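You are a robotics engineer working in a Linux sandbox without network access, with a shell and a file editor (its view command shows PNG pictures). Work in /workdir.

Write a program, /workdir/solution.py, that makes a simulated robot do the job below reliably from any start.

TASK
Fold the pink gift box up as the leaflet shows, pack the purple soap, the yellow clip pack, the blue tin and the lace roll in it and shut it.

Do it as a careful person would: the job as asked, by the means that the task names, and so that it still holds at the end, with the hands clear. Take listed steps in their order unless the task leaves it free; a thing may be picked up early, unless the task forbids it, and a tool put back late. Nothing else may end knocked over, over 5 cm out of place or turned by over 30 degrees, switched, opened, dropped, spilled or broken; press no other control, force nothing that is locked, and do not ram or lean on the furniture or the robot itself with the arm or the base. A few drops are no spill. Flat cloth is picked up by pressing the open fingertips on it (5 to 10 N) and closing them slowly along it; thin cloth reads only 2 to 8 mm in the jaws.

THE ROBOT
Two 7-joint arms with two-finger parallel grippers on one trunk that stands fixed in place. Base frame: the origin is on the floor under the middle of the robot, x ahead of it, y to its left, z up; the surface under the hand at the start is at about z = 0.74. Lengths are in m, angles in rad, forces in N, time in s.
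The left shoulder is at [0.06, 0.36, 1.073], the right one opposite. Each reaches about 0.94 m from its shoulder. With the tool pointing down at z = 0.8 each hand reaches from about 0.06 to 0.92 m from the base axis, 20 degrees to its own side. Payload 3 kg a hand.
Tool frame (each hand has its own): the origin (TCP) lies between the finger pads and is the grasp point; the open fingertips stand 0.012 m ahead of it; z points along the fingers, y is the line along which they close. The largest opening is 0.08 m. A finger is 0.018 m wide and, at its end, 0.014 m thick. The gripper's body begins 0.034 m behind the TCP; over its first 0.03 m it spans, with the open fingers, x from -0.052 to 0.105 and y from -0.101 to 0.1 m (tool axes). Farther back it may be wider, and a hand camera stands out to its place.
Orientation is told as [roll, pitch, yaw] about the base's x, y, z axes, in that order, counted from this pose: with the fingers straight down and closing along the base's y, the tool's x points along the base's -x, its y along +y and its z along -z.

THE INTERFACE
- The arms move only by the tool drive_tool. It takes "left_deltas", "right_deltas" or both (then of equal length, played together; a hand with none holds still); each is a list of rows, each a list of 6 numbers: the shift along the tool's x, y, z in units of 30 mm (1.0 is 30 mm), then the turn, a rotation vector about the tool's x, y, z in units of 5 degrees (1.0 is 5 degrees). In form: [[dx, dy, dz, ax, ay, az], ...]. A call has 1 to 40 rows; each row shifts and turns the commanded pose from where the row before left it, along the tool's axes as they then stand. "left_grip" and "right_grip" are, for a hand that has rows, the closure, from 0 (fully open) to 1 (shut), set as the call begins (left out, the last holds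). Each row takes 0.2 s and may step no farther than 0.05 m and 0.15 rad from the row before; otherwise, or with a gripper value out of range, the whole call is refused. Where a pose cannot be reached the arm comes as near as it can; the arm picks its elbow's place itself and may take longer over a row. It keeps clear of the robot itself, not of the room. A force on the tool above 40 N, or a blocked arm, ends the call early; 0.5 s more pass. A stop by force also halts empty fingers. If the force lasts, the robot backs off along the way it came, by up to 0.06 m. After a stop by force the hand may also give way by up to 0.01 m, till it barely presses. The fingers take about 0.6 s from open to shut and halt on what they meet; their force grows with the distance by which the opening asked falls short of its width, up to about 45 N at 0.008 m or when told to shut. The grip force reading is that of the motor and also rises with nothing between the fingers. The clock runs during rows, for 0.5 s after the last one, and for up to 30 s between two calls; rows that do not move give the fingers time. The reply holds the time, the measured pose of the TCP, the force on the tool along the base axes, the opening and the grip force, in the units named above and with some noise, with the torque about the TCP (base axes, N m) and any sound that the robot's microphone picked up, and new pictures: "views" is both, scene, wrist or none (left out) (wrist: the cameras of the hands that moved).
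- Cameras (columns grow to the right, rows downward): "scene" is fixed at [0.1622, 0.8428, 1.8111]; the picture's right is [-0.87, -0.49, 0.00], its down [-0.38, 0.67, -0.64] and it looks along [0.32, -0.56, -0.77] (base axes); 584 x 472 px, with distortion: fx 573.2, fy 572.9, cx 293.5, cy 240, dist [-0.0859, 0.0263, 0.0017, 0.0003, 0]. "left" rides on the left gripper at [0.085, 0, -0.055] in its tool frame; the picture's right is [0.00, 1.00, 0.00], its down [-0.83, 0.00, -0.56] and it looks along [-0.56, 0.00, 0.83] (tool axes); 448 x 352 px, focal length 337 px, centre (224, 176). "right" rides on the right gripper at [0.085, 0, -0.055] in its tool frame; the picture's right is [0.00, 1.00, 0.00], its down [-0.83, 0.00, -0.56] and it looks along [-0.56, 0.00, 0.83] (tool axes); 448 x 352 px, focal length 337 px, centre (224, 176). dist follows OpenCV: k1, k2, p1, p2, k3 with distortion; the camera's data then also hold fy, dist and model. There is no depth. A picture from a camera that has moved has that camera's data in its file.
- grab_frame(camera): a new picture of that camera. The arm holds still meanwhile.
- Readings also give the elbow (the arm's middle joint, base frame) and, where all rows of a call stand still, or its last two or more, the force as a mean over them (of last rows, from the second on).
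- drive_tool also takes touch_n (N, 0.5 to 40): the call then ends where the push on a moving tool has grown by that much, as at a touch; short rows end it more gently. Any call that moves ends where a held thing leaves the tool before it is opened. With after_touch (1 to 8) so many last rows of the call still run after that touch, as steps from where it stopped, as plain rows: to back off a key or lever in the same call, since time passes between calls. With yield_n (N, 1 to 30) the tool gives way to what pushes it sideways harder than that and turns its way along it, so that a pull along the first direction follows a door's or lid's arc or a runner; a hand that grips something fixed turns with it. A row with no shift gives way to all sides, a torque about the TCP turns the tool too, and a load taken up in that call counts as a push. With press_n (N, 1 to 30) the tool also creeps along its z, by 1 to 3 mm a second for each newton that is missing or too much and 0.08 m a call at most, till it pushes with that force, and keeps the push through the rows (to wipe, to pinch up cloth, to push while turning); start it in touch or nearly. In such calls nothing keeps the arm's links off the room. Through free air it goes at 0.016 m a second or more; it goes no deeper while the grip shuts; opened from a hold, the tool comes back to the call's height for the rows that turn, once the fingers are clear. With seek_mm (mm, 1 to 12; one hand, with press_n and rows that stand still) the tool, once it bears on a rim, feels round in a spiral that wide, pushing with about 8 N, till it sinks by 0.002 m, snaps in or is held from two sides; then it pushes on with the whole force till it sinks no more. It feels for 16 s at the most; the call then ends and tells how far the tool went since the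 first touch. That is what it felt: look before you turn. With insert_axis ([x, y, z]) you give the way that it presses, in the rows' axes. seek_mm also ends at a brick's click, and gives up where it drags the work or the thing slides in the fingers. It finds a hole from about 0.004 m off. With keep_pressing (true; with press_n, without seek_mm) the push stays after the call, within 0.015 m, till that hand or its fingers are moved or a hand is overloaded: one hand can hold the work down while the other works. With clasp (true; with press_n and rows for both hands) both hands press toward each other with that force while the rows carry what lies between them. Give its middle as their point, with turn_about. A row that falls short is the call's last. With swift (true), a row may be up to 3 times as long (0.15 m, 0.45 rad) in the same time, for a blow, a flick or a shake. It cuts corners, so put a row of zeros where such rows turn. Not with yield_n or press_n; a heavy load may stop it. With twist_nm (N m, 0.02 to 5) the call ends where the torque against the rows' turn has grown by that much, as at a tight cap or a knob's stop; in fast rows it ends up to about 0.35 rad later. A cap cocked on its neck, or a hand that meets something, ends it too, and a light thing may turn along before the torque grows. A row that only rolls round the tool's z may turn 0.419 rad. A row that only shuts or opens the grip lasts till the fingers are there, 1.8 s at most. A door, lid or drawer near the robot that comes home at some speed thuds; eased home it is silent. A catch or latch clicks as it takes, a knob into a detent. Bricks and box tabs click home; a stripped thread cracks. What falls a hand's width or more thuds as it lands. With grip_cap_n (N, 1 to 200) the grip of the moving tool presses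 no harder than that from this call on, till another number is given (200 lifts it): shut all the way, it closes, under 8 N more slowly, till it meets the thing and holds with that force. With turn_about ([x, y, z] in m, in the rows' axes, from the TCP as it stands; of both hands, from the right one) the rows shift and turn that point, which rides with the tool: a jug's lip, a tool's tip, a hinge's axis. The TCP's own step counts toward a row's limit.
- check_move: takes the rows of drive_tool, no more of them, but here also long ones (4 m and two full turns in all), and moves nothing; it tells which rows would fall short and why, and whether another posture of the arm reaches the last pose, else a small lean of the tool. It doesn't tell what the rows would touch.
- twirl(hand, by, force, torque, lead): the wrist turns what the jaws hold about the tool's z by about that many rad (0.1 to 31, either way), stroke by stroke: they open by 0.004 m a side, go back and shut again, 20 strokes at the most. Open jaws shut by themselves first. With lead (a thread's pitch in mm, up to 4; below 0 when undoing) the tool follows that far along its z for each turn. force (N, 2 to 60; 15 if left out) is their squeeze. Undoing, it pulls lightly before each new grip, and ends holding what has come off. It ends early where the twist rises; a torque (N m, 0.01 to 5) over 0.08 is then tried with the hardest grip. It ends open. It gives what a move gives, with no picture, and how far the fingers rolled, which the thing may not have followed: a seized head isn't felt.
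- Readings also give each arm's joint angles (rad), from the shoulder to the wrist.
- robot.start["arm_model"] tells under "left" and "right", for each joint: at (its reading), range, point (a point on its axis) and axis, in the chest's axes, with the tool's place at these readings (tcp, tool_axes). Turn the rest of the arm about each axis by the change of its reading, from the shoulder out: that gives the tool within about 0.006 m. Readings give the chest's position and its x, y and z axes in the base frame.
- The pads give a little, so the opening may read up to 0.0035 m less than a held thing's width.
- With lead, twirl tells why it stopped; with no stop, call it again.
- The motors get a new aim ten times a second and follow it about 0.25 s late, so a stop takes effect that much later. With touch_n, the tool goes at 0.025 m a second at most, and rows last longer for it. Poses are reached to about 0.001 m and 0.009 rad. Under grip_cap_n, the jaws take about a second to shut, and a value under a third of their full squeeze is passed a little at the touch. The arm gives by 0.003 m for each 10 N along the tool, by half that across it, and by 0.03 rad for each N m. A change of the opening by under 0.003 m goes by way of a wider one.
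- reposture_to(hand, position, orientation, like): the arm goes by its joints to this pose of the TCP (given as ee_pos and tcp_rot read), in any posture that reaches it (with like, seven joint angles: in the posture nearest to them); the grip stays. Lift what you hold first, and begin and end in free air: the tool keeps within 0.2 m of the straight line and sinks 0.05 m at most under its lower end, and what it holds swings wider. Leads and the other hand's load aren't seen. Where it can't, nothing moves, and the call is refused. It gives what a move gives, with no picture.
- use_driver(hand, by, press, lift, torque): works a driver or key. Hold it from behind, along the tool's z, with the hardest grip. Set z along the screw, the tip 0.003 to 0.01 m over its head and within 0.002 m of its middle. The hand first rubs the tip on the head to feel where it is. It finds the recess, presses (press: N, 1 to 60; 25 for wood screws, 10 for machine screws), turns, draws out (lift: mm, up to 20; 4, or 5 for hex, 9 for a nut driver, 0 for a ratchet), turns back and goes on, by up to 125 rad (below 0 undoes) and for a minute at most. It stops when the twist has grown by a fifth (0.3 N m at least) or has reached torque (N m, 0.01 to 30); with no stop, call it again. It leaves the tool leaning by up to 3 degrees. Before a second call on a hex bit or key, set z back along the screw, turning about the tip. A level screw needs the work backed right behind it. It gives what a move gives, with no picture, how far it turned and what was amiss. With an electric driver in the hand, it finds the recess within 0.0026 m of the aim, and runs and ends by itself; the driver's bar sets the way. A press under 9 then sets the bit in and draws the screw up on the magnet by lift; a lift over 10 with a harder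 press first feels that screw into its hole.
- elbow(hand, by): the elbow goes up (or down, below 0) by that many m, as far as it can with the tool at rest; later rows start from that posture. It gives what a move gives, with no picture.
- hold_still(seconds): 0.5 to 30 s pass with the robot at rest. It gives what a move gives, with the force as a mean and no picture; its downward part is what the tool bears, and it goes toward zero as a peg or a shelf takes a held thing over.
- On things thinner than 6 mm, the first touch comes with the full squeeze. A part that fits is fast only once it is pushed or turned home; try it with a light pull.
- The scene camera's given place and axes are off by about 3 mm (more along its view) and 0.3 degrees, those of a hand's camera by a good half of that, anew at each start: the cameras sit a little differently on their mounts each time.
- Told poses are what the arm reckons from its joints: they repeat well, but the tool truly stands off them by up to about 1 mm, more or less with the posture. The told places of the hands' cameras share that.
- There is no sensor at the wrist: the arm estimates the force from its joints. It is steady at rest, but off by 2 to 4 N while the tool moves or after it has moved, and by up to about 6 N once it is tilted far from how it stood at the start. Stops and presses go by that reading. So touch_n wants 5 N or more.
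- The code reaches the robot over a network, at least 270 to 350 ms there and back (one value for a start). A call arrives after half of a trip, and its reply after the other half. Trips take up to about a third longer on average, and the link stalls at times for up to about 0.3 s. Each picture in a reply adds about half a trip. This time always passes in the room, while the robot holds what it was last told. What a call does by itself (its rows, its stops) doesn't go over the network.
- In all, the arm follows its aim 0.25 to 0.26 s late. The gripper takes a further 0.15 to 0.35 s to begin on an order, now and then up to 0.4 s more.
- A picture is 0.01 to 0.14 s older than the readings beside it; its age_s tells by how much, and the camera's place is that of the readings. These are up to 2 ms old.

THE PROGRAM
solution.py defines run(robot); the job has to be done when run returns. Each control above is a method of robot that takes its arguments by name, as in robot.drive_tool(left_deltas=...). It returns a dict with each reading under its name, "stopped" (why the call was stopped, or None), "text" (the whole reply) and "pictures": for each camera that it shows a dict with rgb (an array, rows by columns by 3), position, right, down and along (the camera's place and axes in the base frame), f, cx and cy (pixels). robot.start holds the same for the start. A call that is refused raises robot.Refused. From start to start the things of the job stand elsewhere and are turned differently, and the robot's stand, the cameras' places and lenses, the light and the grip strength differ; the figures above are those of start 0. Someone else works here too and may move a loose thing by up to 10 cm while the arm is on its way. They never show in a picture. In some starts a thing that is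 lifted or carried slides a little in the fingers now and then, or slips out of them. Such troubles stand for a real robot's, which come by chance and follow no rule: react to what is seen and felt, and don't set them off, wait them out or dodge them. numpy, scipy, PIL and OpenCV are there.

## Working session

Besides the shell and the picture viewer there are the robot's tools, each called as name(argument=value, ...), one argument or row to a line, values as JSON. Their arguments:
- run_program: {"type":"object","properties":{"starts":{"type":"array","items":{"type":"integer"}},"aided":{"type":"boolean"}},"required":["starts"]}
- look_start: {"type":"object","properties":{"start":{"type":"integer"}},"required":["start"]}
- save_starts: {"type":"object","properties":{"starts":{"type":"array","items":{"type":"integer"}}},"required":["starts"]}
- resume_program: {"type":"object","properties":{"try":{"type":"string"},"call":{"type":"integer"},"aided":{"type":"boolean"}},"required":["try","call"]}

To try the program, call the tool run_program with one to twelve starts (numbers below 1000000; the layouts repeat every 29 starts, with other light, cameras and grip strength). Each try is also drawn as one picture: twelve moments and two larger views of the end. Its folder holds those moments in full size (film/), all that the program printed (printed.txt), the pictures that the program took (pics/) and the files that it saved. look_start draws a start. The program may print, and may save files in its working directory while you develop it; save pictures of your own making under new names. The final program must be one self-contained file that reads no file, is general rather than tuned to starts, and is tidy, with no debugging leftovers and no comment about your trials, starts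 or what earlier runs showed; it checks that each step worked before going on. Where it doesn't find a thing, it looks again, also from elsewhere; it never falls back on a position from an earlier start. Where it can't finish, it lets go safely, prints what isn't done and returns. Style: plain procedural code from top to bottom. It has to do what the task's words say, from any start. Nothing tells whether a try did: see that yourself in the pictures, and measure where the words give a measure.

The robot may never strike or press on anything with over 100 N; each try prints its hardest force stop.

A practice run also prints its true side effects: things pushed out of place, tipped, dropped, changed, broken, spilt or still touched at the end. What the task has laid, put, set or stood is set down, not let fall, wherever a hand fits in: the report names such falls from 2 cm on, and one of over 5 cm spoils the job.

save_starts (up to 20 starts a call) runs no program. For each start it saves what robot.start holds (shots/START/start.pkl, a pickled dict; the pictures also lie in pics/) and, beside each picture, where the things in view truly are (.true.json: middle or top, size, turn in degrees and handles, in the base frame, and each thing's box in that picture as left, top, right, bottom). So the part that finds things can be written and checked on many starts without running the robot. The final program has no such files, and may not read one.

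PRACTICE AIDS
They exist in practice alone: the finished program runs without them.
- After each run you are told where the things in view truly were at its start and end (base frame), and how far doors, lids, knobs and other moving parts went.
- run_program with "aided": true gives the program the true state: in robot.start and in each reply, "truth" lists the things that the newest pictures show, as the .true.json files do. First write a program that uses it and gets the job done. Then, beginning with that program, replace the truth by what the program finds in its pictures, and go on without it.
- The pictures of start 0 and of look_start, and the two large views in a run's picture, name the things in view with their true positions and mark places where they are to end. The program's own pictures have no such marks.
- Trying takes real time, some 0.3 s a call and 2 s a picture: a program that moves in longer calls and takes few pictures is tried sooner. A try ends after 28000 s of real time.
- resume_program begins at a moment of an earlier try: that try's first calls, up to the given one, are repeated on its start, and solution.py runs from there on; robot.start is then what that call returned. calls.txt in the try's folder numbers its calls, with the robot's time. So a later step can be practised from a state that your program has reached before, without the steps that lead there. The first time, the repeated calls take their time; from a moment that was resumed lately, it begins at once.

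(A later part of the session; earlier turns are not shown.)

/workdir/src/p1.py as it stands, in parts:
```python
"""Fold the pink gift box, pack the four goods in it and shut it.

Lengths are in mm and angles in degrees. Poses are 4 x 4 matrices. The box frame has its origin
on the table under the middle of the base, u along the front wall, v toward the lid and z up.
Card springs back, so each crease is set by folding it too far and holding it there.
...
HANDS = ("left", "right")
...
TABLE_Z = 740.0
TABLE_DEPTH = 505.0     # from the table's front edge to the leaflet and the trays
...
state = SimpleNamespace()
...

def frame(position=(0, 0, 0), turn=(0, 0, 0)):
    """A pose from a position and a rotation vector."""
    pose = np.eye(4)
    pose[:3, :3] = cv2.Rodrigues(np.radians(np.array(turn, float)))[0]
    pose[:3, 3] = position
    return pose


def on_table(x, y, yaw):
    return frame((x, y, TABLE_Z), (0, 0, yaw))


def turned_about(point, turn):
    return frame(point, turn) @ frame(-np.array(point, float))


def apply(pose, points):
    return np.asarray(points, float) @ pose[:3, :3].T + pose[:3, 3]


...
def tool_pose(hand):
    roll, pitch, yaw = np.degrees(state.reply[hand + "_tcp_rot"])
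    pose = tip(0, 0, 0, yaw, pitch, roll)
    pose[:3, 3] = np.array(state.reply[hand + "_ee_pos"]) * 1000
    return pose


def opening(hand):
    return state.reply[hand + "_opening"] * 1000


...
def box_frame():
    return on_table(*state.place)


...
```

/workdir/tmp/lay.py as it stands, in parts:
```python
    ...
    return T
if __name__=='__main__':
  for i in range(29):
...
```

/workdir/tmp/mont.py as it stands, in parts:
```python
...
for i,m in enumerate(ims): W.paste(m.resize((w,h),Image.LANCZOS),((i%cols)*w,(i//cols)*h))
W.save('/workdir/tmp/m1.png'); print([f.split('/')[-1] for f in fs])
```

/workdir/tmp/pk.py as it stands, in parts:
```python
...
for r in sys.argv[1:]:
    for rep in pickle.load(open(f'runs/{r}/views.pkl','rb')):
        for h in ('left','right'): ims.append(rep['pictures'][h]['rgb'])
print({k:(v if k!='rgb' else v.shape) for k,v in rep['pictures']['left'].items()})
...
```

```bash
cd /workdir; cat > src/p2.py <<'E'


# ---------------------------------------------------------------- the card

CARD = 3.0
NAME_OF = {1: "right", -1: "left"}


def rectangle(u0, u1, v0, v1):
    return [(u0, v0), (u1, v0), (u1, v1), (u0, v1)]


def describe_panels():
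    """For each panel: its parent, a point of its crease, the way it runs from there, its outline."""
    panels = {
        "base": (None, None, None, rectangle(-91.5, 91.5, -66.6, 66.6)),
        "front wall": ("base", (0, -66.7), (0, -1), rectangle(-93, 93, -115.7, -66.7)),
        "wall top": ("front wall", (0, -115.7), (0, -1), rectangle(-88, 88, -122.2, -115.7)),
        "inner wall": ("wall top", (0, -122.2), (0, -1), rectangle(-87, 87, -169, -122.2)),
        "back wall": ("base", (0, 66.6), (0, 1), rectangle(-91.5, 91.5, 66.6, 115.5)),
        "lid": ("back wall", (0, 115.5), (0, 1), rectangle(-87.5, 87.5, 115.5, 238.4)),
        "flap": ("lid", (0, 238.4), (0, 1), [(-82, 238.4), (82, 238.4), (71, 280), (-71, 280)]),
    }
    for s, name in NAME_OF.items():
        def placed(outline):
            return [(s * u, v) for u, v in outline[::s]]
        side = name + " side"
        panels[side] = ("base", (s * 91.5, 0), (s, 0), placed(rectangle(91.5, 141, -64, 64)))
        panels[name + " front ear"] = (side, (0, -63), (0, -1), placed(
            [(95, -123), (128, -123), (139, -102), (139, -63), (95, -63)]))
        panels[name + " back ear"] = (side, (0, 63), (0, 1), placed(
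            [(95, 63), (139, 63), (139, 100), (128, 120), (95, 120)]))
        panels[name + " wing"] = ("lid", (s * 87.5, 0), (s, 0), placed(
            [(87.5, 123), (100, 130), (112, 143), (128, 167), (128, 217), (87.5, 232)]))
    return panels


PANELS = describe_panels()


def panel_frames(place, angles):
    """Where each panel is, in the base frame."""
    frames = {}
    for name, (parent, crease, way, _) in PANELS.items():
        if parent is None:
            frames[name] = on_table(*place)
        else:
            axis = np.array([way[1], -way[0], 0.0])
            frames[name] = frames[parent] @ turned_about((*crease, CARD / 2), axis * angles[name])
    return frames


def outline(name, z, spacing=None):
    """A panel's corners at that height, or points along its edges with their outward normals."""
    corners = np.array([(u, v, z) for u, v in PANELS[name][3]], float)
    if spacing is None:
        return corners
    points, normals = [], []
    for a, b in zip(corners, np.roll(corners, -1, 0)):
        length = np.linalg.norm(b - a)
        count = max(1, int(length / spacing))
        points += [a + (b - a) * (k + 0.5) / count for k in range(count)]
        normals += [np.cross(b - a, (0, 0, 1)) / length] * count
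    return np.array(points), np.array(normals)


EDGE_POINTS = {(name, z): outline(name, z, 4.0) for name in PANELS for z in (0.0, CARD)}


# ---------------------------------------------------------------- pictures

HAND_BLOCKS = [((-22, 22), (-103, 103), (-110, -32)), ((-54, 107), (-22, 22), (-97, -43)),
               ((-75, 75), (-90, 90), (-330, -105))]


def block_corners(block):
    return np.array([(x, y, z) for x in block[0] for y in block[1] for z in block[2]], float)


def camera(view, mount=None):
    mount = state.mount[view.hand] if mount is None else mount
    return view.told @ frame(mount[:3], mount[3:])


def pixels(view, points, eye=None):
    eye = camera(view) if eye is None else eye
    seen = (points - eye[:3, 3]) @ eye[:3, :3]
    return view.focal * seen[..., :2] / np.maximum(seen[..., 2:], 5) + view.centre


def on_plane(view, spots, z):
    """Where the rays through these pixels meet the level plane z over the table."""
    eye = camera(view)
    rays = np.insert((spots - view.centre) / view.focal, 2, 1, axis=-1) @ eye[:3, :3].T
    return eye[:3, 3] + rays * (TABLE_Z + z - eye[2, 3]) / np.minimum(rays[..., 2:], -0.01)


def fill(image, spots, value):
    cv2.fillPoly(image, [np.round(np.clip(spots, -4000, 4000) * 16).astype(np.int32)], value, shift=4)


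def sample(image, spots):
    """The image's values at these pixels, 0 outside it."""
    return cv2.remap(image, spots.astype(np.float32), None, cv2.INTER_LINEAR, borderValue=0)


def make_view(hand, picture):
    """A hand camera's picture with its geometry, its colours and the part the hands leave free."""
    told = frame(np.array(picture["position"]) * 1000)
    told[:3, :3] = np.column_stack([picture["right"], picture["down"], picture["along"]])
    view = SimpleNamespace(hand=hand, told=told, focal=picture["f"],
                           centre=np.array([picture["cx"], picture["cy"]]) - 0.5)
    rgb = cv2.GaussianBlur(picture["rgb"].astype(np.float32), (0, 0), 0.6)
    if hand not in state.white:
        state.white[hand] = table_colour(rgb)
    view.rgb = rgb / state.white[hand]
    red, green, blue = np.moveaxis(view.rgb, 2, 0)
    view.tint = red + 0.7 * blue - 1.7 * green
    view.pink = np.clip((view.tint / (green + 12) - 0.1) / 0.2, 0, 1) * (blue < 1.12 * red + 4)
    view.free = np.ones(red.shape, np.uint8)
    for owner in HANDS:
        gap = opening(owner) / 2
        blocks = [((-13, 13), (s * (gap - 4), s * (gap + 27)), (-45, 15)) for s in (-1, 1)]
        for block in blocks + (HAND_BLOCKS if owner != hand else []):
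            corners = apply(tool_pose(owner), block_corners(block))
            if ((corners - told[:3, 3]) @ told[:3, 2]).min() > 5:
                fill(view.free, cv2.convexHull(pixels(view, corners).astype(np.float32))[:, 0], 0)
    grid = np.stack(np.meshgrid(np.arange(red.shape[1]), np.arange(red.shape[0])), -1)
    view.rays = np.insert((grid - view.centre) / view.focal, 2, 1, axis=-1).astype(np.float32)
    view.ground = on_plane(view, grid, 0)
    return view


def table_colour(rgb):
    """The commonest hue among a picture's bright pixels, as factors on red, green and blue."""
    bright = rgb[rgb[..., 1] > 0.6 * np.percentile(rgb[..., 1], 90)] + 1
    hues = np.log(bright / bright[:, 1:2])
    counts, reds, blues = np.histogram2d(hues[:, 0], hues[:, 2], 50, [(-0.3, 0.3)] * 2)
    i, j = np.unravel_index(cv2.GaussianBlur(counts, (0, 0), 1.5).argmax(), counts.shape)
    near = np.abs(hues - (reds[i], 0, blues[j])).max(1) < 0.06
    return np.exp(np.median(hues[near], 0)).astype(np.float32)


def new_views():
    return [make_view(hand, picture) for hand, picture in state.reply["pictures"].items() if hand in HANDS]


def plan_grid(cell):
    """Points that cover the table, rows along x and columns along y."""
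    return np.stack(np.meshgrid(np.arange(100, 1000, cell), np.arange(-560, 800, cell), indexing="ij"), -1)


def from_above(view, image, grid, z=0.0):
    points = np.concatenate([grid, np.full(grid.shape[:2] + (1,), TABLE_Z + z)], -1)
    return sample(image.astype(np.float32), pixels(view, points))


def plain_background(view):
    """The pixels behind which there is only the table, so that pink there is the box."""
    x, y = view.ground[..., 0], view.ground[..., 1]
    return (x > state.edge + 3) & (x < state.edge + TABLE_DEPTH + 10) & (y < 750)


# ---------------------------------------------------------------- finding the box

BACKGROUND, CUT_EDGE = -1, -2


def draw(view, place, angles):
    """For each pixel the number of the panel whose pink face shows there, and each panel's face."""
    into_camera = np.linalg.inv(camera(view))
    labels = np.full(view.free.shape, BACKGROUND, np.int16)
    nearness = np.zeros(view.free.shape, np.float32)
    shown = {}
    for number, (name, pose) in enumerate(panel_frames(place, angles).items()):
        low, high = (apply(into_camera @ pose, outline(name, z)) for z in (0.0, CARD))
        shown[name] = CARD if (high[0] - low[0]) @ high[0] < 0 else 0.0
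        faces = [(number, high), (number, low[::-1])]
        faces += [(CUT_EDGE, np.array([low[k - 1], low[k], high[k], high[k - 1]])) for k in range(len(low))]
        for label, corners in faces:
            (ax, ay, az), (bx, by, bz) = corners[1] - corners[0], corners[2] - corners[1]
            normal = np.array([ay * bz - az * by, az * bx - ax * bz, ax * by - ay * bx])
            if normal @ corners[0] > -1e-6 or corners[:, 2].max() < 5:
                continue
            spots = view.focal * corners[:, :2] / np.maximum(corners[:, 2:], 5) + view.centre
            left, top = np.maximum(spots.min(0), 0).astype(int)
            right, bottom = np.maximum(spots.max(0) + 2, 0).astype(int)
            window = np.s_[top:bottom, left:right]
            inside = np.zeros(labels[window].shape, np.uint8)
            if inside.size:
                fill(inside, spots - (left, top), 1)
                near = view.rays[window] @ (normal / (normal @ corners[0])).astype(np.float32)
                near *= 1.002 if label >= 0 else 1.0
                front = (inside > 0) & (near > nearness[window])
                nearness[window][front] = near[front]
                labels[window][front] = label
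    return labels, shown


def known_pixels(view, labels):
    """The pixels whose colour the drawing can tell."""
    known = (view.free > 0) & (plain_background(view) | (labels != BACKGROUND))
    for centre in state.packed.values():
        corners = apply(box_frame(), block_corners(((-37, 37), (-42, 42), (0, 24))) + (*centre, 0))
        hidden = np.zeros(labels.shape, np.uint8)
        fill(hidden, cv2.convexHull(pixels(view, corners).astype(np.float32))[:, 0], 1)
        known &= (hidden == 0) | (view.pink > 0.5)
    return known


def agreement(views, place, angles):
    """Pink pixels that the box so drawn explains, less those it wrongly claims."""
    total = 0.0
    for view in views:
        labels = draw(view, place, angles)[0]
        gain = np.where(plain_background(view), 2 * view.pink - 1, view.pink - 1) * view.free
        total += gain[labels >= 0].sum()
    return total


def mismatch(views):
    """The share of the box's picture that disagrees with its drawing, thin slivers aside."""
    wrong = area = 0
    for view in views:
        labels = draw(view, state.place, state.angles)[0]
        known = known_pixels(view, labels)
        differs = (known & (np.abs((labels >= 0) - view.pink) > 0.7)).astype(np.uint8)
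        wrong += cv2.morphologyEx(differs, cv2.MORPH_OPEN, np.ones((5, 5), np.uint8)).sum()
        area += (known & (labels >= 0)).sum()
    return (wrong + 200) / (area + 200)


def edge_matches(view, reach):
    """For points on the panels' outlines, the nearby pixel where the pink ends."""
    labels, shown = draw(view, state.place, state.angles)
    known = known_pixels(view, labels)
    bare = (known & (labels < 0)).astype(np.float32)
    offsets = np.arange(-reach - 2, reach + 2.1, 0.5)
    matches = []
    for number, (name, pose) in enumerate(panel_frames(state.place, state.angles).items()):
        points, outward = EDGE_POINTS[name, shown[name]]
        spots = pixels(view, apply(pose, points))
        along = pixels(view, apply(pose, points + np.cross(outward, (0, 0, 1)))) - spots
        across = pixels(view, apply(pose, points + outward)) - spots
        normals = along[:, ::-1] * (1, -1) / (np.linalg.norm(along, axis=1, keepdims=True) + 1e-9)
        normals *= np.sign((normals * across).sum(1))[:, None]
        line = spots[:, None] + offsets[:, None] * normals[:, None]
        face = (known & (labels == number)).astype(np.float32)
        good = sample(face, (spots - 2 * normals)[:, None])[:, 0] > 0.7
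        good &= sample(bare, (spots + 1.5 * normals)[:, None])[:, 0] > 0.5
        good &= sample(view.free.astype(np.float32), line).min(1) > 0.9
        tint, pink = sample(view.tint, line), sample(view.pink, line)
        fall = (tint[:, 2:-6] - tint[:, 6:-2]) / (np.abs(tint[:, :-8]) + 3) * (pink[:, :-8] > 0.5)
        best = (fall * (1 - 0.3 * np.abs(offsets[4:-4]) / reach))[:, 1:-1].argmax(1) + 1
        before, peak, after = (fall[np.arange(len(best)), best + k] for k in (-1, 0, 1))
        fine = np.clip((before - after) / np.minimum(before - 2 * peak + after, -1e-3) / 2, -1, 1)
        found = spots + (offsets[4:-4][best] + fine / 2)[:, None] * normals
        good &= peak > 0.25
        if good.any():
            matches.append((name, points[good], normals[good], found[good]))
    return matches


def fit(views, loose=(), calibrate=False, reaches=(10, 6, 4, 3)):
    """Refine the box's place, the angles named and, if asked, the cameras' mounts."""
    def unpack(values):
        angles = dict(state.angles, **dict(zip(loose, values[3:])))
        mounts = dict(zip(HANDS, values[-12:].reshape(2, 6))) if calibrate else state.mount
        return values[:3], angles, mounts

    def errors(values):
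        place, angles, mounts = unpack(values)
        frames = panel_frames(place, angles)
        parts = [np.zeros(0)]
        for view, found in zip(views, matches):
            eye = camera(view, mounts[view.hand])
            parts += [((pixels(view, apply(frames[name], points), eye) - spots) * normals).sum(1)
                      for name, points, normals, spots in found]
        return np.concatenate(parts)

    values = np.array([*state.place, *(state.angles[name] for name in loose)], float)
    prior, doubt = values.copy(), [20, 20, 10] + [3] * len(loose)
    if calibrate:
        values = np.concatenate([values] + [state.mount[hand] for hand in HANDS])
        prior = np.append(prior, np.zeros(12))
        doubt += [0.4, 0.4, 0.4, 0.04, 0.04, 0.04] * 2
    stiffness = 1 / np.array(doubt) ** 2
    for reach in reaches:
        matches = [edge_matches(view, reach) for view in views]
        now = errors(values)
        slopes = np.column_stack([(errors(values + 0.05 * one) - now) / 0.05 for one in np.eye(len(values))])
        change = np.zeros(len(values))
        for scale in (reach, reach / 2, reach / 4, reach / 4):
            weights = 1 / (1 + ((now + slopes @ change) / scale) ** 2) ** 2
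            change = np.linalg.solve(slopes.T * weights @ slopes + np.diag(stiffness),
                                     stiffness * (prior - values) - slopes.T * weights @ now)
        values = values + change
        state.place, state.angles, state.mount = unpack(values)


def search(views, yaws, cell=4.0, half=95):
    """Put the box where its shadow from each camera best covers the pink, among these yaws."""
    grid = plan_grid(cell)
    gains = [from_above(view, np.where(plain_background(view), 2 * view.pink - 1, view.pink - 1) * view.free, grid)
             for view in views]
    best = -np.inf
    for yaw in yaws:
        frames = panel_frames((*state.place[:2], yaw), state.angles)
        score = 0
        for view, gain in zip(views, gains):
            eye, shadow = camera(view)[:3, 3], np.zeros((2 * half + 1,) * 2, np.float32)
            for name, pose in frames.items():
                rays = apply(pose, outline(name, CARD / 2)) - eye
                ground = eye + rays * (TABLE_Z - eye[2]) / np.minimum(rays[:, 2:], -20)
                fill(shadow, (ground[:, 1::-1] - state.place[1::-1]) / cell + half, 1)
            score = score + cv2.filter2D(gain, -1, shadow, borderType=cv2.BORDER_CONSTANT)
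        if score.max() > best:
            best, place = score.max(), (*grid[np.unravel_index(score.argmax(), score.shape)], yaw)
    state.place = np.array(place, float)


def scan(views, choices):
    """Take the set of angles, among these and the present ones, that agrees best with the pictures."""
    options = [state.angles] + [dict(state.angles, **choice) for choice in choices]
    state.angles = max(options, key=lambda angles: agreement(views, state.place, angles))


def find_table_edge(views):
    """The x at which the dark floor gives way to the table."""
    grid = plan_grid(2.0)
    rise, count = 0, 0
    for view in views:
        light = from_above(view, np.log(view.rgb[..., 1] + 15), grid)
        free = from_above(view, view.free, grid) > 0.9
        both = free[6:] & free[:-6]
        rise = rise + (np.clip(light[6:] - light[:-6], -0.6, 0.6) * both).sum(1)
        count = count + both.sum(1)
    rise = cv2.GaussianBlur(rise / (count + 60), (0, 0), 2.0).ravel()
    return grid[3 + rise[:230].argmax(), 0, 0]
E
cat > tmp/tv.py <<'E'
import sys,pickle,glob,time,json
exec(''.join(open(f'/workdir/src/{p}.py').read() for p in ('p1','p2')))
np.set_printoptions(precision=2,suppress=True,linewidth=200)
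def things(reps):
    T={}
    for r in reps:
        tr=r.get('truth') or []; tr=tr['things'] if isinstance(tr,dict) else tr
        T.update({t['name']:t for t in tr})
    return T
def trueplace(T):
    b=T['pink gift box']; p=np.array([b['centre'][0]*1000,b['centre'][1]*1000,b['yaw']])
    return p
def overlay(view):
    labels,_=draw(view,state.place,state.angles)
    im=np.clip(view.rgb*1.2,0,255).astype(np.uint8).copy()
    im[view.free==0]//=3
    im=cv2.resize(im,None,fx=2,fy=2,interpolation=cv2.INTER_NEAREST); L=cv2.resize(labels,None,fx=2,fy=2,interpolation=cv2.INTER_NEAREST)
    e=(L!=np.roll(L,1,0))|(L!=np.roll(L,1,1)); im[e]=(0,160,255)
    for n,p,nn,f in edge_matches(view,3):
        for x,y in f: cv2.circle(im,(int(2*x+1),int(2*y+1)),1,(0,255,0),-1)
    return im
def mont(ims,cols,path='/workdir/tmp/m1.png',sc=1):
    ims=list(ims)
    while len(ims)%cols: ims.append(ims[0]*0)
    m=np.vstack([np.hstack(ims[i:i+cols]) for i in range(0,len(ims),cols)])
    cv2.imwrite(path,cv2.resize(m,None,fx=sc,fy=sc,interpolation=cv2.INTER_AREA)[:,:,::-1])
def load(d):
    reps=pickle.load(open(d+'/views.pkl','rb'))
    state.white={}; state.mount={h:np.zeros(6) for h in HANDS}; state.packed={}; state.angles={n:0. for n in PANELS}; state.place=np.array([500,200,0.])
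    V=[]
    for r in reps: state.reply=r; V+=new_views()
    return reps,V
if __name__=='__main__':
  for d in sorted(glob.glob('/workdir/runs/05[67]_*')):
    t=time.time(); reps,V=load(d); T=things(reps)
    state.edge=find_table_edge(V[:2]); t1=time.time()
    search(V[:2],range(-180,180,4)); p0=state.place.copy(); t2=time.time()
    fit(V[:2]); p1=state.place.copy(); m=mismatch(V[:2]); t3=time.time()
    fit(V,calibrate=True); t4=time.time()
    tp=trueplace(T); print(d[-8:],state.edge,p0-tp,p1-tp,state.place-tp,round(m,3),round(mismatch(V),3),state.mount['left'],state.mount['right'],np.diff([t,t1,t2,t3,t4]))
  mont([overlay(v) for v in V[2:6]],2)
E
export OMP_NUM_THREADS=1; python3 tmp/tv.py
```

```text
_start15 348.0 [-2. -5.  1.] [-1.42 -2.   -0.17] [-0.81 -0.03 -0.11] 0.084 0.011 [ 1.05 -1.5   1.82  0.15  0.02  0.03] [-0.46 -0.41 -0.97 -0.05 -0.03  0.03] [0.23 0.87 0.1  0.35]
6_start6 252.0 [-1.  1.  1.] [ 1.15  2.48 -0.37] [-1.39  0.91 -0.42] 0.005 0.001 [-1.8  -0.4  -0.87 -0.06 -0.12  0.01] [-0.8  -0.06 -0.52 -0.01 -0.09  0.05] [0.22 0.88 0.1  0.31]
7_start1 300.0 [ 3.  0. -1.] [ 1.18 -1.24 -0.21] [-0.14 -0.26 -0.35] 0.005 0.001 [-1.59  0.54  2.94 -0.01 -0.02 -0.09] [ 0.16  0.62 -0.86 -0.06  0.09 -0.08] [0.14 0.86 0.1  0.35]
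_start12 250.0 [0. 0. 0.] [ 0.52  0.29 -0.15] [ 0.36 -0.09 -0.17] 0.006 0.001 [-0.52 -0.21  1.33  0.02 -0.03 -0.01] [-0.64 -0.14  1.15  0.05 -0.05 -0.05] [0.17 0.93 0.09 0.33]
_start14 302.0 [ 1. -1. -1.] [ 1.87 -1.38 -0.38] [ 0.34 -0.28 -0.5 ] 0.091 0.012 [-1.11 -0.17  0.05  0.03 -0.06  0.03] [ 0.32  1.07 -0.9  -0.07 -0.01 -0.03] [0.14 0.94 0.1  0.34]
7_start2 298.0 [ 1. -2. -2.] [-0.81 -4.33 -0.28] [-1.56 -0.76  0.07] 0.005 0.001 [-2.07 -0.71  1.58  0.07 -0.12  0.03] [-0.43  2.34  1.57 -0.13 -0.07 -0.04] [0.16 0.9  0.1  0.32]
_start20 246.0 [-3. -3.  1.] [-2.71 -3.2  -0.15] [-0.36 -1.08 -0.34] 0.096 0.014 [ 0.77 -0.95  0.67  0.13  0.12  0.02] [-0.42  0.48  0.53 -0.03 -0.03  0.01] [0.13 0.88 0.09 0.29]
7_start3 248.0 [0. 0. 0.] [ 0.   -0.57 -0.04] [-0.51 -0.74 -0.06] 0.005 0.001 [0.14 0.57 1.51 0.02 0.02 0.01] [ 0.84  0.01 -0.04  0.02  0.02 -0.04] [0.13 0.8  0.09 0.34]
7_start7 398.0 [-1. -3. -1.] [-0.83 -1.39 -0.48] [-0.97  0.02 -0.18] 0.005 0.001 [-0.78 -0.84  2.37  0.14 -0.02  0.03] [-0.26 -0.47 -1.47  0.   -0.05  0.03] [0.15 1.01 0.11 0.32]
7_start9 348.0 [-2.  3.  1.] [-1.53  3.85  0.43] [-0.15  0.2   0.3 ] 0.084 0.011 [ 0.66  1.26 -0.69 -0.14  0.06  0.03] [ 0.51  0.34  0.4  -0.05  0.06 -0.06] [0.15 0.95 0.1  0.34]
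```

```bash
cd /workdir; cat > tmp/t2.py <<'E'
exec(open('/workdir/tmp/tv.py').read().split("if __name__")[0])
ims=[]
for d in ('056_start15','057_start14'):
    reps,V=load('/workdir/runs/'+d); state.edge=find_table_edge(V[:2]); search(V[:2],range(-180,180,4)); fit(V[:2]); fit(V,calibrate=True)
    print(state.white,[round(mismatch([v]),3) for v in V])
    if not ims: ims+=[overlay(v) for v in V[2:4]]
    ims.append(np.vstack([np.hstack([np.clip(v.rgb,0,255).astype(np.uint8),np.repeat((v.pink*255).astype(np.uint8)[...,None],3,2)]) for v in V[:2]]))
mont(ims,2)
E
python3 tmp/t2.py
```

```text
{'right': array([0.94, 1.  , 1.06], dtype=float32), 'left': array([0.98, 1.  , 1.04], dtype=float32)} [np.float64(0.867), np.float64(0.006), np.float64(0.003), np.float64(0.003), np.float64(0.003), np.float64(0.004)]
{'right': array([1.03, 1.  , 0.96], dtype=float32), 'left': array([1.03, 1.  , 0.97], dtype=float32)} [np.float64(3.018), np.float64(0.005), np.float64(0.003), np.float64(0.003), np.float64(0.003), np.float64(0.003)]
```

View /workdir/tmp/m1.png

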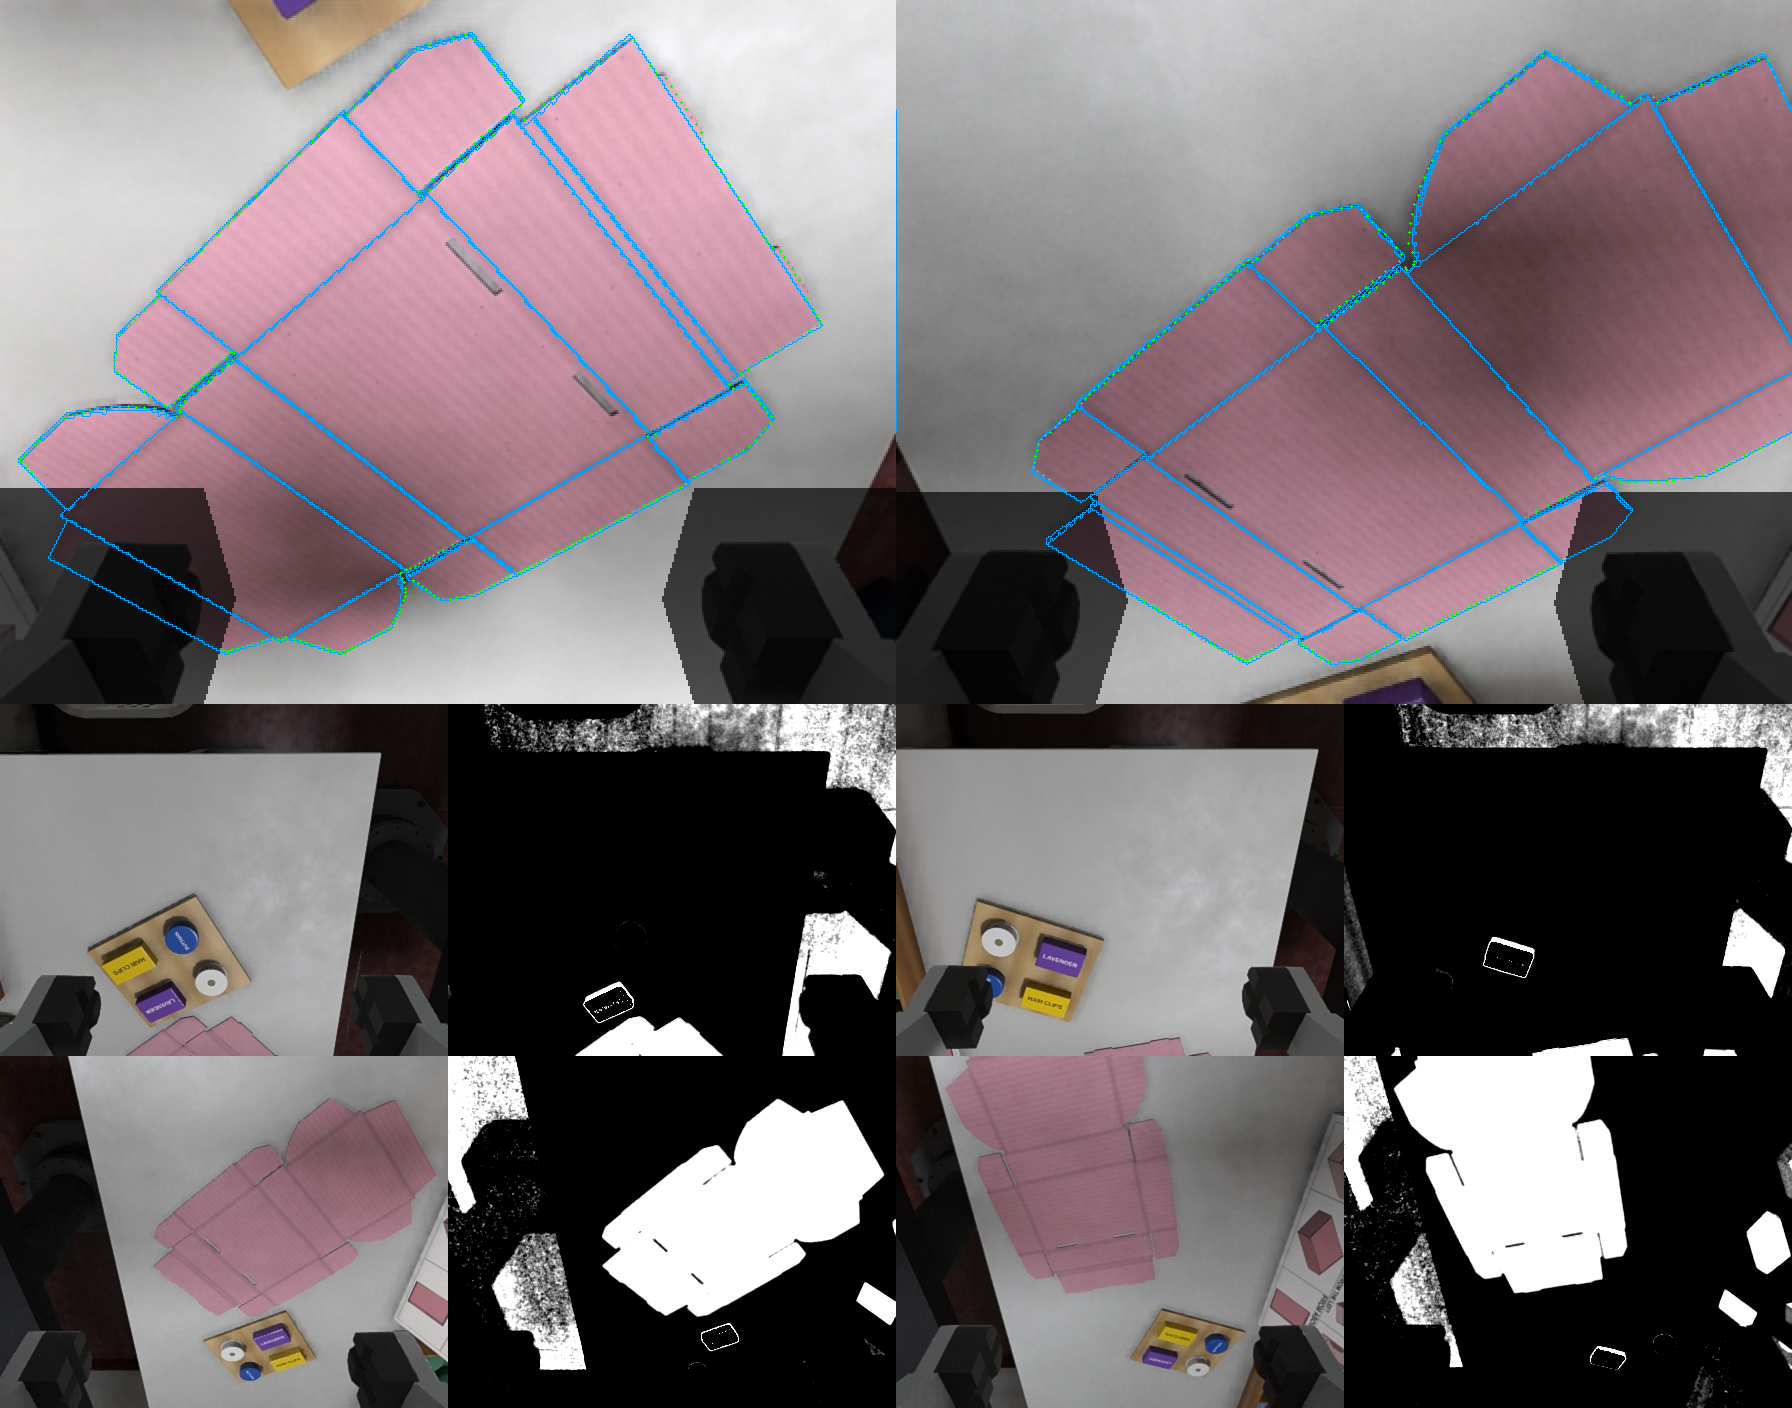

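```bash
cd /workdir; python3 - <<'E'
import re
s=open('src/p2.py').read()
s=s.replace("np.clip((view.tint / (green + 12) - 0.1) / 0.2, 0, 1) * (blue < 1.12 * red + 4)","np.clip(((view.tint - 3) / (green + 10) - 0.08) / 0.2, 0, 1) * (blue < 1.1 * red + 2)")
s=s.replace("((-13, 13), (s * (gap - 4), s * (gap + 27)), (-45, 15))","((-12, 10), (s * (gap - 3), s * (gap + 27)), (-45, 13))")
s=s.replace("& (y < 750)","& (y > -340) & (y < 750)")
open('src/p2.py','w').write(s)
E
cat > tmp/t3.py <<'E'
exec(open('/workdir/tmp/tv.py').read().split("if __name__")[0])
acc={}; gx=np.arange(-150,150,0.5); gy=np.arange(-180,290,0.5); U,Vv=np.meshgrid(gx,gy); tot=0;cnt=0
for d in sorted(glob.glob('/workdir/runs/05[67]_*')):
    reps,V=load(d); state.edge=find_table_edge(V[:2]); search(V[:2],range(-180,180,6)); fit(V[:2]); fit(V,calibrate=True)
    B=on_table(*state.place)
    for v in V[2:]:
        for n,p,nn,f in edge_matches(v,4):
            q=apply(np.linalg.inv(B),on_plane(v,f,3.))
            P,N=EDGE_POINTS[n,3.]
            for a,b in zip(p,q):
                k=np.abs(P-a).sum(1).argmin(); acc.setdefault((n,tuple(np.round(N[k,:2],2))),[]).append((b-a)@N[k])
        px=pixels(v,apply(B,np.stack([U,Vv,U*0+3],-1))); fr=sample(v.free.astype(np.float32),px)>0.9
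        t=sample(v.tint/(cv2.dilate(v.tint,np.ones((15,15)))+1),px); tot=tot+np.clip(t,0,1)*fr*(sample(cv2.dilate(v.pink,np.ones((7,7))),px)>0.5); cnt=cnt+fr
for k,e in acc.items(): print(k[0],np.array(k[1]),len(e),np.percentile(e,[25,50,75]))
im=np.repeat((tot/np.maximum(cnt,1)*255).astype(np.uint8)[...,None],3,2); im=cv2.resize(im,None,fx=1.5,fy=1.5)
for n in PANELS: cv2.polylines(im,[np.round(((outline(n,0)[:,:2]-(-150,-180))*3+0.25)*16).astype(np.int32)],True,(255,0,0),1,cv2.LINE_AA,4)
mont([np.rot90(im)],1)
E
python3 tmp/t3.py
```

```text
base [1. 0.] 10 [-0.91 -0.53  0.25]
base [-1.  0.] 11 [-0.39  0.32  0.65]
front wall [ 0. -1.] 51 [-0.12  0.53  0.88]
front wall [1. 0.] 69 [-0.86 -0.33  0.02]
front wall [-1.  0.] 61 [-0.69 -0.42 -0.35]
wall top [1. 0.] 25 [0.29 0.87 1.36]
wall top [-1.  0.] 22 [0.83 1.03 1.34]
inner wall [ 0. -1.] 883 [0.14 0.62 2.82]
inner wall [1. 0.] 255 [0.05 0.69 1.25]
inner wall [-1.  0.] 222 [-0.12  0.69  1.29]
back wall [1. 0.] 342 [-0.76 -0.24 -0.01]
back wall [0. 1.] 61 [0.83 1.77 2.27]
back wall [-1.  0.] 334 [-0.4  -0.14  0.08]
lid [1. 0.] 97 [0.29 0.82 1.52]
lid [0. 1.] 54 [1.19 1.6  2.1 ]
lid [-1.  0.] 85 [0.42 0.86 1.45]
flap [0. 1.] 555 [-0.06  0.33  0.87]
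flap [-0.97  0.26] 190 [0.03 0.31 0.65]
right side [ 0. -1.] 16 [-0.88  0.37  0.48]
right side [1. 0.] 1090 [-0.39 -0.12  0.09]
right side [0. 1.] 24 [0.11 0.98 1.72]
right front ear [ 0. -1.] 197 [-0.22  0.11  0.41]
right front ear [ 0.89 -0.46] 131 [0.1  0.38 0.81]
right front ear [1. 0.] 242 [-0.38 -0.02  0.21]
right front ear [-1.  0.] 112 [-0.42 -0.1   0.37]
right back ear [1. 0.] 291 [-0.31 -0.03  0.27]
right back ear [0.88 0.48] 165 [0.13 0.43 0.9 ]
right back ear [0. 1.] 272 [0.05 0.46 0.9 ]
right back ear [-1.  0.] 367 [-0.29  0.02  0.22]
right wing [ 0.49 -0.87] 82 [2.27 2.8  3.18]
right wing [ 0.73 -0.68] 137 [2.76 3.18 3.61]
right wing [ 0.83 -0.55] 216 [1.11 1.91 2.51]
right wing [1. 0.] 336 [0.02 0.31 0.6 ]
right wing [0.35 0.94] 249 [-0.08  0.37  0.8 ]
left side [-1.  0.] 827 [-0.46 -0.2  -0.  ]
left side [ 0. -1.] 17 [-0.46 -0.18  0.42]
left front ear [-1.  0.] 186 [-0.39 -0.14  0.09]
left front ear [-0.89 -0.46] 102 [0.09 0.3  0.61]
left front ear [ 0. -1.] 170 [-0.23  0.03  0.3 ]
left front ear [1. 0.] 120 [-0.34 -0.08  0.26]
left back ear [0. 1.] 217 [0.21 0.57 0.9 ]
left back ear [-0.88  0.48] 127 [0.15 0.46 0.78]
left back ear [-1.  0.] 217 [-0.42 -0.09  0.21]
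left back ear [1. 0.] 337 [-0.03  0.2   0.41]
left wing [-0.35  0.94] 238 [0.07 0.36 0.75]
left wing [-1.  0.] 294 [0.06 0.26 0.61]
left wing [-0.83 -0.55] 189 [0.98 1.74 2.27]
left wing [-0.73 -0.68] 109 [2.55 3.03 3.44]
left wing [-0.49 -0.87] 81 [1.93 2.37 2.88]
left side [0. 1.] 27 [0.41 0.96 1.65]
flap [0.97 0.26] 194 [0.1  0.41 0.82]
wall top [ 0. -1.] 2 [5.25 5.39 5.53]
```

View /workdir/tmp/m1.png

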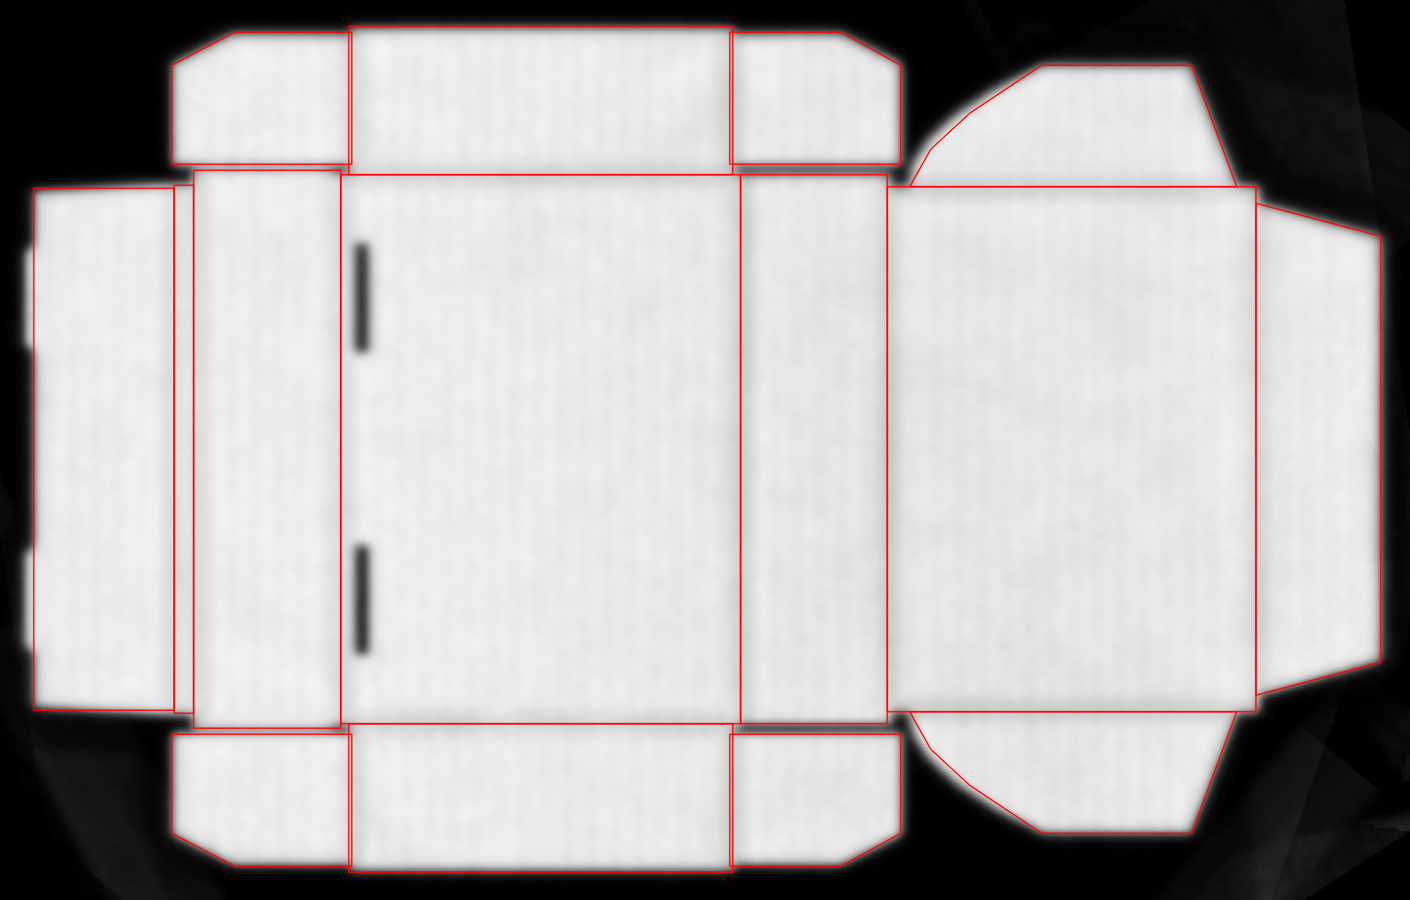

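```bash
cd /workdir; python3 - <<'E'
s=open('src/p2.py').read()
s=s.replace("[(87.5, 123), (100, 130), (112, 143), (128, 167), (128, 217), (87.5, 232)]","[(87.5, 120.3), (101.5, 127.5), (114.4, 141), (128.2, 167), (128.2, 217), (87.5, 232.3)]")
s=s.replace("rectangle(-88, 88, -122.2, -115.7)","rectangle(-89, 89, -122.2, -115.7)")
s=s.replace("""(0, -1), rectangle(-87, 87, -169, -122.2)),""","""(0, -1), [
            (86.5, -169), (89, -122.2), (-89, -122.2), (-86.5, -169), (-67, -169), (-67, -172),
            (-33, -172), (-33, -169), (33, -169), (33, -172), (67, -172), (67, -169)]),""")
s=s.replace("rectangle(-87.5, 87.5, 115.5, 238.4)","rectangle(-88.2, 88.2, 115.5, 238.4)")
open('src/p2.py','w').write(s)
E
python3 tmp/tv.py | cut -c1-100; for r in 030 031 032 033; do echo "== $r"; head -2 runs/${r}_start2/calls.txt | cut -c1-100; wc -l < runs/${r}_start2/calls.txt; sed -n '/^def run/,$p' runs/${r}_start2/solution.py | tail -n +2 | md5sum; done; sed -n '/^def run/,$p' runs/033_start2/solution.py; cut -c1-170 runs/033_start2/printed.txt; echo; sed -n '75,150p' runs/033_start2/calls.txt | cut -c1-70 | paste - - - | head -30
```

```text
_start15 348.0 [-2. -5.  1.] [-1.4  -2.03 -0.18] [-0.7   0.02 -0.14] 0.005 0.001 [ 0.95 -1.45  1.74 
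6_start6 252.0 [-1.  1.  1.] [ 1.46  2.54 -0.46] [-1.14  0.92 -0.41] 0.005 0.001 [-1.85 -0.43 -1.18 
7_start1 300.0 [ 3.  0. -1.] [ 1.68  0.27 -0.19] [-0.1  -0.36 -0.38] 0.005 0.001 [-1.62  0.46  3.07 
_start12 250.0 [0. 0. 0.] [ 0.77  0.19 -0.16] [ 0.32 -0.18 -0.16] 0.005 0.001 [-0.62 -0.22  1.38  0.
_start14 302.0 [ 1. -1. -1.] [ 1.78 -0.97 -0.38] [ 0.23 -0.18 -0.46] 0.005 0.001 [-1.29 -0.06 -0.19 
7_start2 298.0 [ 1. -2. -2.] [ 0.19 -4.54 -0.08] [-1.28 -1.07  0.09] 0.005 0.001 [-1.93 -0.51  1.7  
_start20 246.0 [-3. -3.  1.] [-2.69 -3.25 -0.31] [-0.29 -1.05 -0.34] 0.004 0.001 [ 0.82 -0.92  0.49 
7_start3 248.0 [0. 0. 0.] [-0.31 -0.42  0.05] [-0.63 -0.74 -0.02] 0.005 0.001 [0.03 0.63 1.44 0.02 0
7_start7 398.0 [-1. -3. -1.] [-0.75 -1.32 -0.4 ] [-0.96  0.   -0.17] 0.005 0.001 [-0.9  -0.74  2.27 
7_start9 348.0 [-2.  3.  1.] [-1.74  3.86  0.35] [-0.17  0.13  0.27] 0.005 0.001 [ 0.66  1.36 -0.91 
== 030
1 0.2 s grab_frame
2 4.0 s drive_tool
36
c286dfbcb774c0f3a30a60890b5ae546  -
== 031
1 3.5 s drive_tool
2 5.3 s drive_tool
123
4dd840a6b5ef76eabd1e37014079d4ac  -
== 032
1 3.5 s drive_tool
2 5.3 s drive_tool
151
8a1f5e70654ade861d57d9e8b17ad6aa  -
== 033
1 3.5 s drive_tool
2 5.3 s drive_tool
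144
c9138473140cb196db93784897a1fbf6  -
def run(robot):
    init(robot);A(); setbox()
    K,H='left','right'
    go(**{K:tip(-52,-63.5,14,0),K+'_grip':1-12/80},hold=3);A()
    go(**{K:tip(-52,-63.5,5,0)},step=0.002,hold=2);A()
    go(**{K:tip(-52,-63.5,2,0)},step=0.002,hold=2);A()
    for w in (9,6,3):
        grip(K,w);A()
    r=grip(K,14);print(r['text'],r.keys());A()
    go(**{K:tip(-52,-63.5,-1,0)},step=0.002,hold=2);A()
    grip(K,30);A()
    go(**{K:tip(-52,-63.5,75,0)},step=0.02);A()
     box [0. 0. 1.] -103.0 0 FW=90 IW=108 LBE=89 LFE=90 LS=88 RBE=89 RS=90 WT=70
 t=273.7 | l [-52.1 -63.2  11.7] F[-1.6  0.6 -1.9] o12.0 | r [92.2 29.3 29.8] F[ 0.3 -1.   2.5] o2.8
     box [0. 0. 1.] -103.0 0 FW=90 IW=108 LBE=89 LFE=90 LS=88 RBE=89 RS=90 WT=70
 t=276.4 | l [-51.6 -62.3   7.8] F[-3.4 -3.1 12.2] o12.0 | r [92.2 29.3 29.8] F[-0.2 -0.1  1.2] o2.8
     box [0. 0. 1.] -103.0 0 FW=90 IW=108 LBE=89 LFE=90 LS=88 RBE=89 RS=90 WT=70
 t=278.5 | l [-51.6 -62.    7.7] F[-2.6 -2.6 19.6] o12.0 | r [92.3 29.3 29.8] F[-0.3  0.5 -0.2] o2.8
     box [0. 0. 1.] -103.0 0 FW=90 IW=107 LBE=89 LFE=90 LS=88 RBE=89 RS=90 WT=70
 t=281.0 | l [-51.6 -62.1   7.7] F[-1.7 -2.9 19.4] o11.0 | r [92.4 29.4 29.8] F[0.3 0.4 0.9] o2.6
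     box [0. 0. 1.] -103.0 0 FW=90 IW=108 LBE=89 LFE=90 LS=88 RBE=89 RS=90 WT=70
 t=283.3 | l [-51.4 -62.2   7.7] F[-3.  -2.7 17.6] o10.6 | r [92.4 29.4 29.8] F[0.8 0.6 2.2] o2.6
     box [0. 0. 1.] -103.0 0 FW=90 IW=108 LBE=89 LFE=90 LS=88 RBE=89 RS=90 WT=70
 t=285.6 | l [-51.9 -62.7   7.7] F[-0.2  1.6 -2.9] o9.1 | r [92.1 29.4 29.8] F[-0.7  0.1  0.5] o2.6 STOP stopped in row 3 (left hand): the force on the tool passed its li
     box [-0.2  1.   2. ] -103.0 0 FW=90 IW=108 LBE=89 LFE=90 LS=88 RBE=89 RS=90 WT=72
 t=288.0 | l [-52.  -62.6   7.7] F[-1.9  0.5 -2.2] o14.2 | r [92.2 29.5 29.8] F[-1.1 -0.6  0.5] o2.6
time: 288.0
left_ee_pos: [0.4878, 0.1598, 0.7597]
left_tcp_rot: [-0.003, -0.007, -1.807]
left_wrist_force: [0.9, 1.7, -2.2]
left_mean force: [0.75, 1.58, -2.4]
left_ft_torque: [-0.21, 0.15, 0.08]
left_opening: 0.0142
left_grasp_force: 0.0
left_joint angles: [0.328, 0.459, 0.084, 2.443, -0.122, 0.243, -1.283]
left_elbow: [0.2598, 0.2847, 1.3201]
right_ee_pos: [0.55, -0.0026, 0.7807]
right_tcp_rot: [-0.002, 0.438, -0.234]
right_wrist_force: [-0.3, 1.2, 0.5]
right_mean force: [-0.12, 1.15, 0.72]
right_ft_torque: [0.03, -0.05, 0.17]
right_opening: 0.0026
right_grasp_force: 34.1
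right_joint angles: [0.553, 0.766, 0.002, 1.686, 0.354, 1.038, 0.552]
right_elbow: [0.297, -0.2138, 1.2439]
left joints allow a turn about the tool's z of: [3.142, -4.189]
chest position: [0.0, -0.0002, 1.073]
chest axes: [[1.0, 0.0, 0.0], [0.0, 1.0, 0.0], [0.0, 0.0, 1.0]]
stops so far: 1, the hardest at 40 N dict_keys(['stopped', 'text', 'time', 'left_ee_pos', 'left_tcp_rot', 'left_wrist_force', 'left_mean force', 'left_ft_torque', 'left_o
     box [-1.2  0.7  2. ] -103.0 0 FW=90 IW=104 LBE=89 LFE=90 LS=88 RBE=89 RS=90 WT=75
 t=290.1 | l [-51.5 -62.1   6.9] F[-2.2  1.6  3.4] o14.2 | r [92.3 29.6 29.8] F[-0.2  0.1  0.5] o2.6 heard: click, click
     box [-0.2  1.   2. ] -103.0 0 FW=90 IW=99 LBE=89 LFE=90 LS=89 RBE=89 RS=90 WT=80
 t=292.9 | l [-51.5 -62.2   7. ] F[-1.3  0.4 -2. ] o30.1 | r [92.2 29.5 29.8] F[-0.3 -0.8  0.9] o2.6
     box [-1.2  0.7  2. ] -103.0 0 FW=90 IW=99 LBE=89 LFE=90 LS=89 RBE=89 RS=90 WT=80
 t=295.0 | l [-52.  -62.9  80.3] F[-0.3  3.2 -0.9] o30.1 | r [92.1 29.6 29.8] F[-0.   0.6  0.4] o2.6
     box [-1.2  0.7  2. ] -103.0 0 FW=90 IW=99 LBE=89 LFE=90 LS=89 RBE=89 RS=90 WT=80

75 198.5 s grab_frame	76 201.1 s drive_tool	77 202.9 s drive_tool
78 205.1 s drive_tool	79 205.5 s grab_frame	80 207.6 s drive_tool
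81 214.9 s drive_tool	82 215.2 s grab_frame	83 218.9 s drive_tool
84 219.3 s grab_frame	85 222.0 s drive_tool	86 222.4 s grab_frame
87 224.6 s drive_tool	88 224.9 s grab_frame	89 227.8 s drive_tool
90 228.1 s grab_frame	91 228.6 s grab_frame	92 231.2 s drive_tool
93 231.4 s grab_frame	94 233.4 s drive_tool	95 233.7 s grab_frame
96 235.5 s drive_tool	97 235.8 s grab_frame	98 237.5 s drive_tool
99 237.8 s grab_frame	100 239.6 s drive_tool	101 240.0 s grab_frame
102 241.8 s drive_tool	103 242.1 s grab_frame	104 243.8 s drive_tool
105 244.2 s grab_frame	106 250.1 s hold_still	107 250.4 s grab_frame
108 253.2 s drive_tool	109 253.5 s grab_frame	110 255.7 s drive_tool
111 256.0 s grab_frame	112 258.2 s drive_tool	113 258.5 s grab_frame
114 260.1 s drive_tool	115 260.4 s grab_frame	116 263.4 s drive_tool
117 263.7 s grab_frame	118 265.6 s drive_tool	119 265.9 s grab_frame
120 268.0 s drive_tool	121 268.3 s grab_frame	122 271.1 s drive_tool
123 271.4 s grab_frame	124 271.9 s grab_frame	125 273.7 s drive_tool
126 274.0 s grab_frame	127 276.4 s drive_tool	128 276.7 s grab_frame
129 278.5 s drive_tool	130 278.9 s grab_frame	131 281.0 s drive_tool
132 281.2 s grab_frame	133 283.3 s drive_tool	134 283.6 s grab_frame
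135 285.6 s drive_tool	136 286.0 s grab_frame	137 288.0 s drive_tool
138 288.3 s grab_frame	139 290.1 s drive_tool	140 290.5 s grab_frame
141 292.9 s drive_tool	142 293.2 s grab_frame	143 295.0 s drive_tool
144 295.3 s grab_frame		
```

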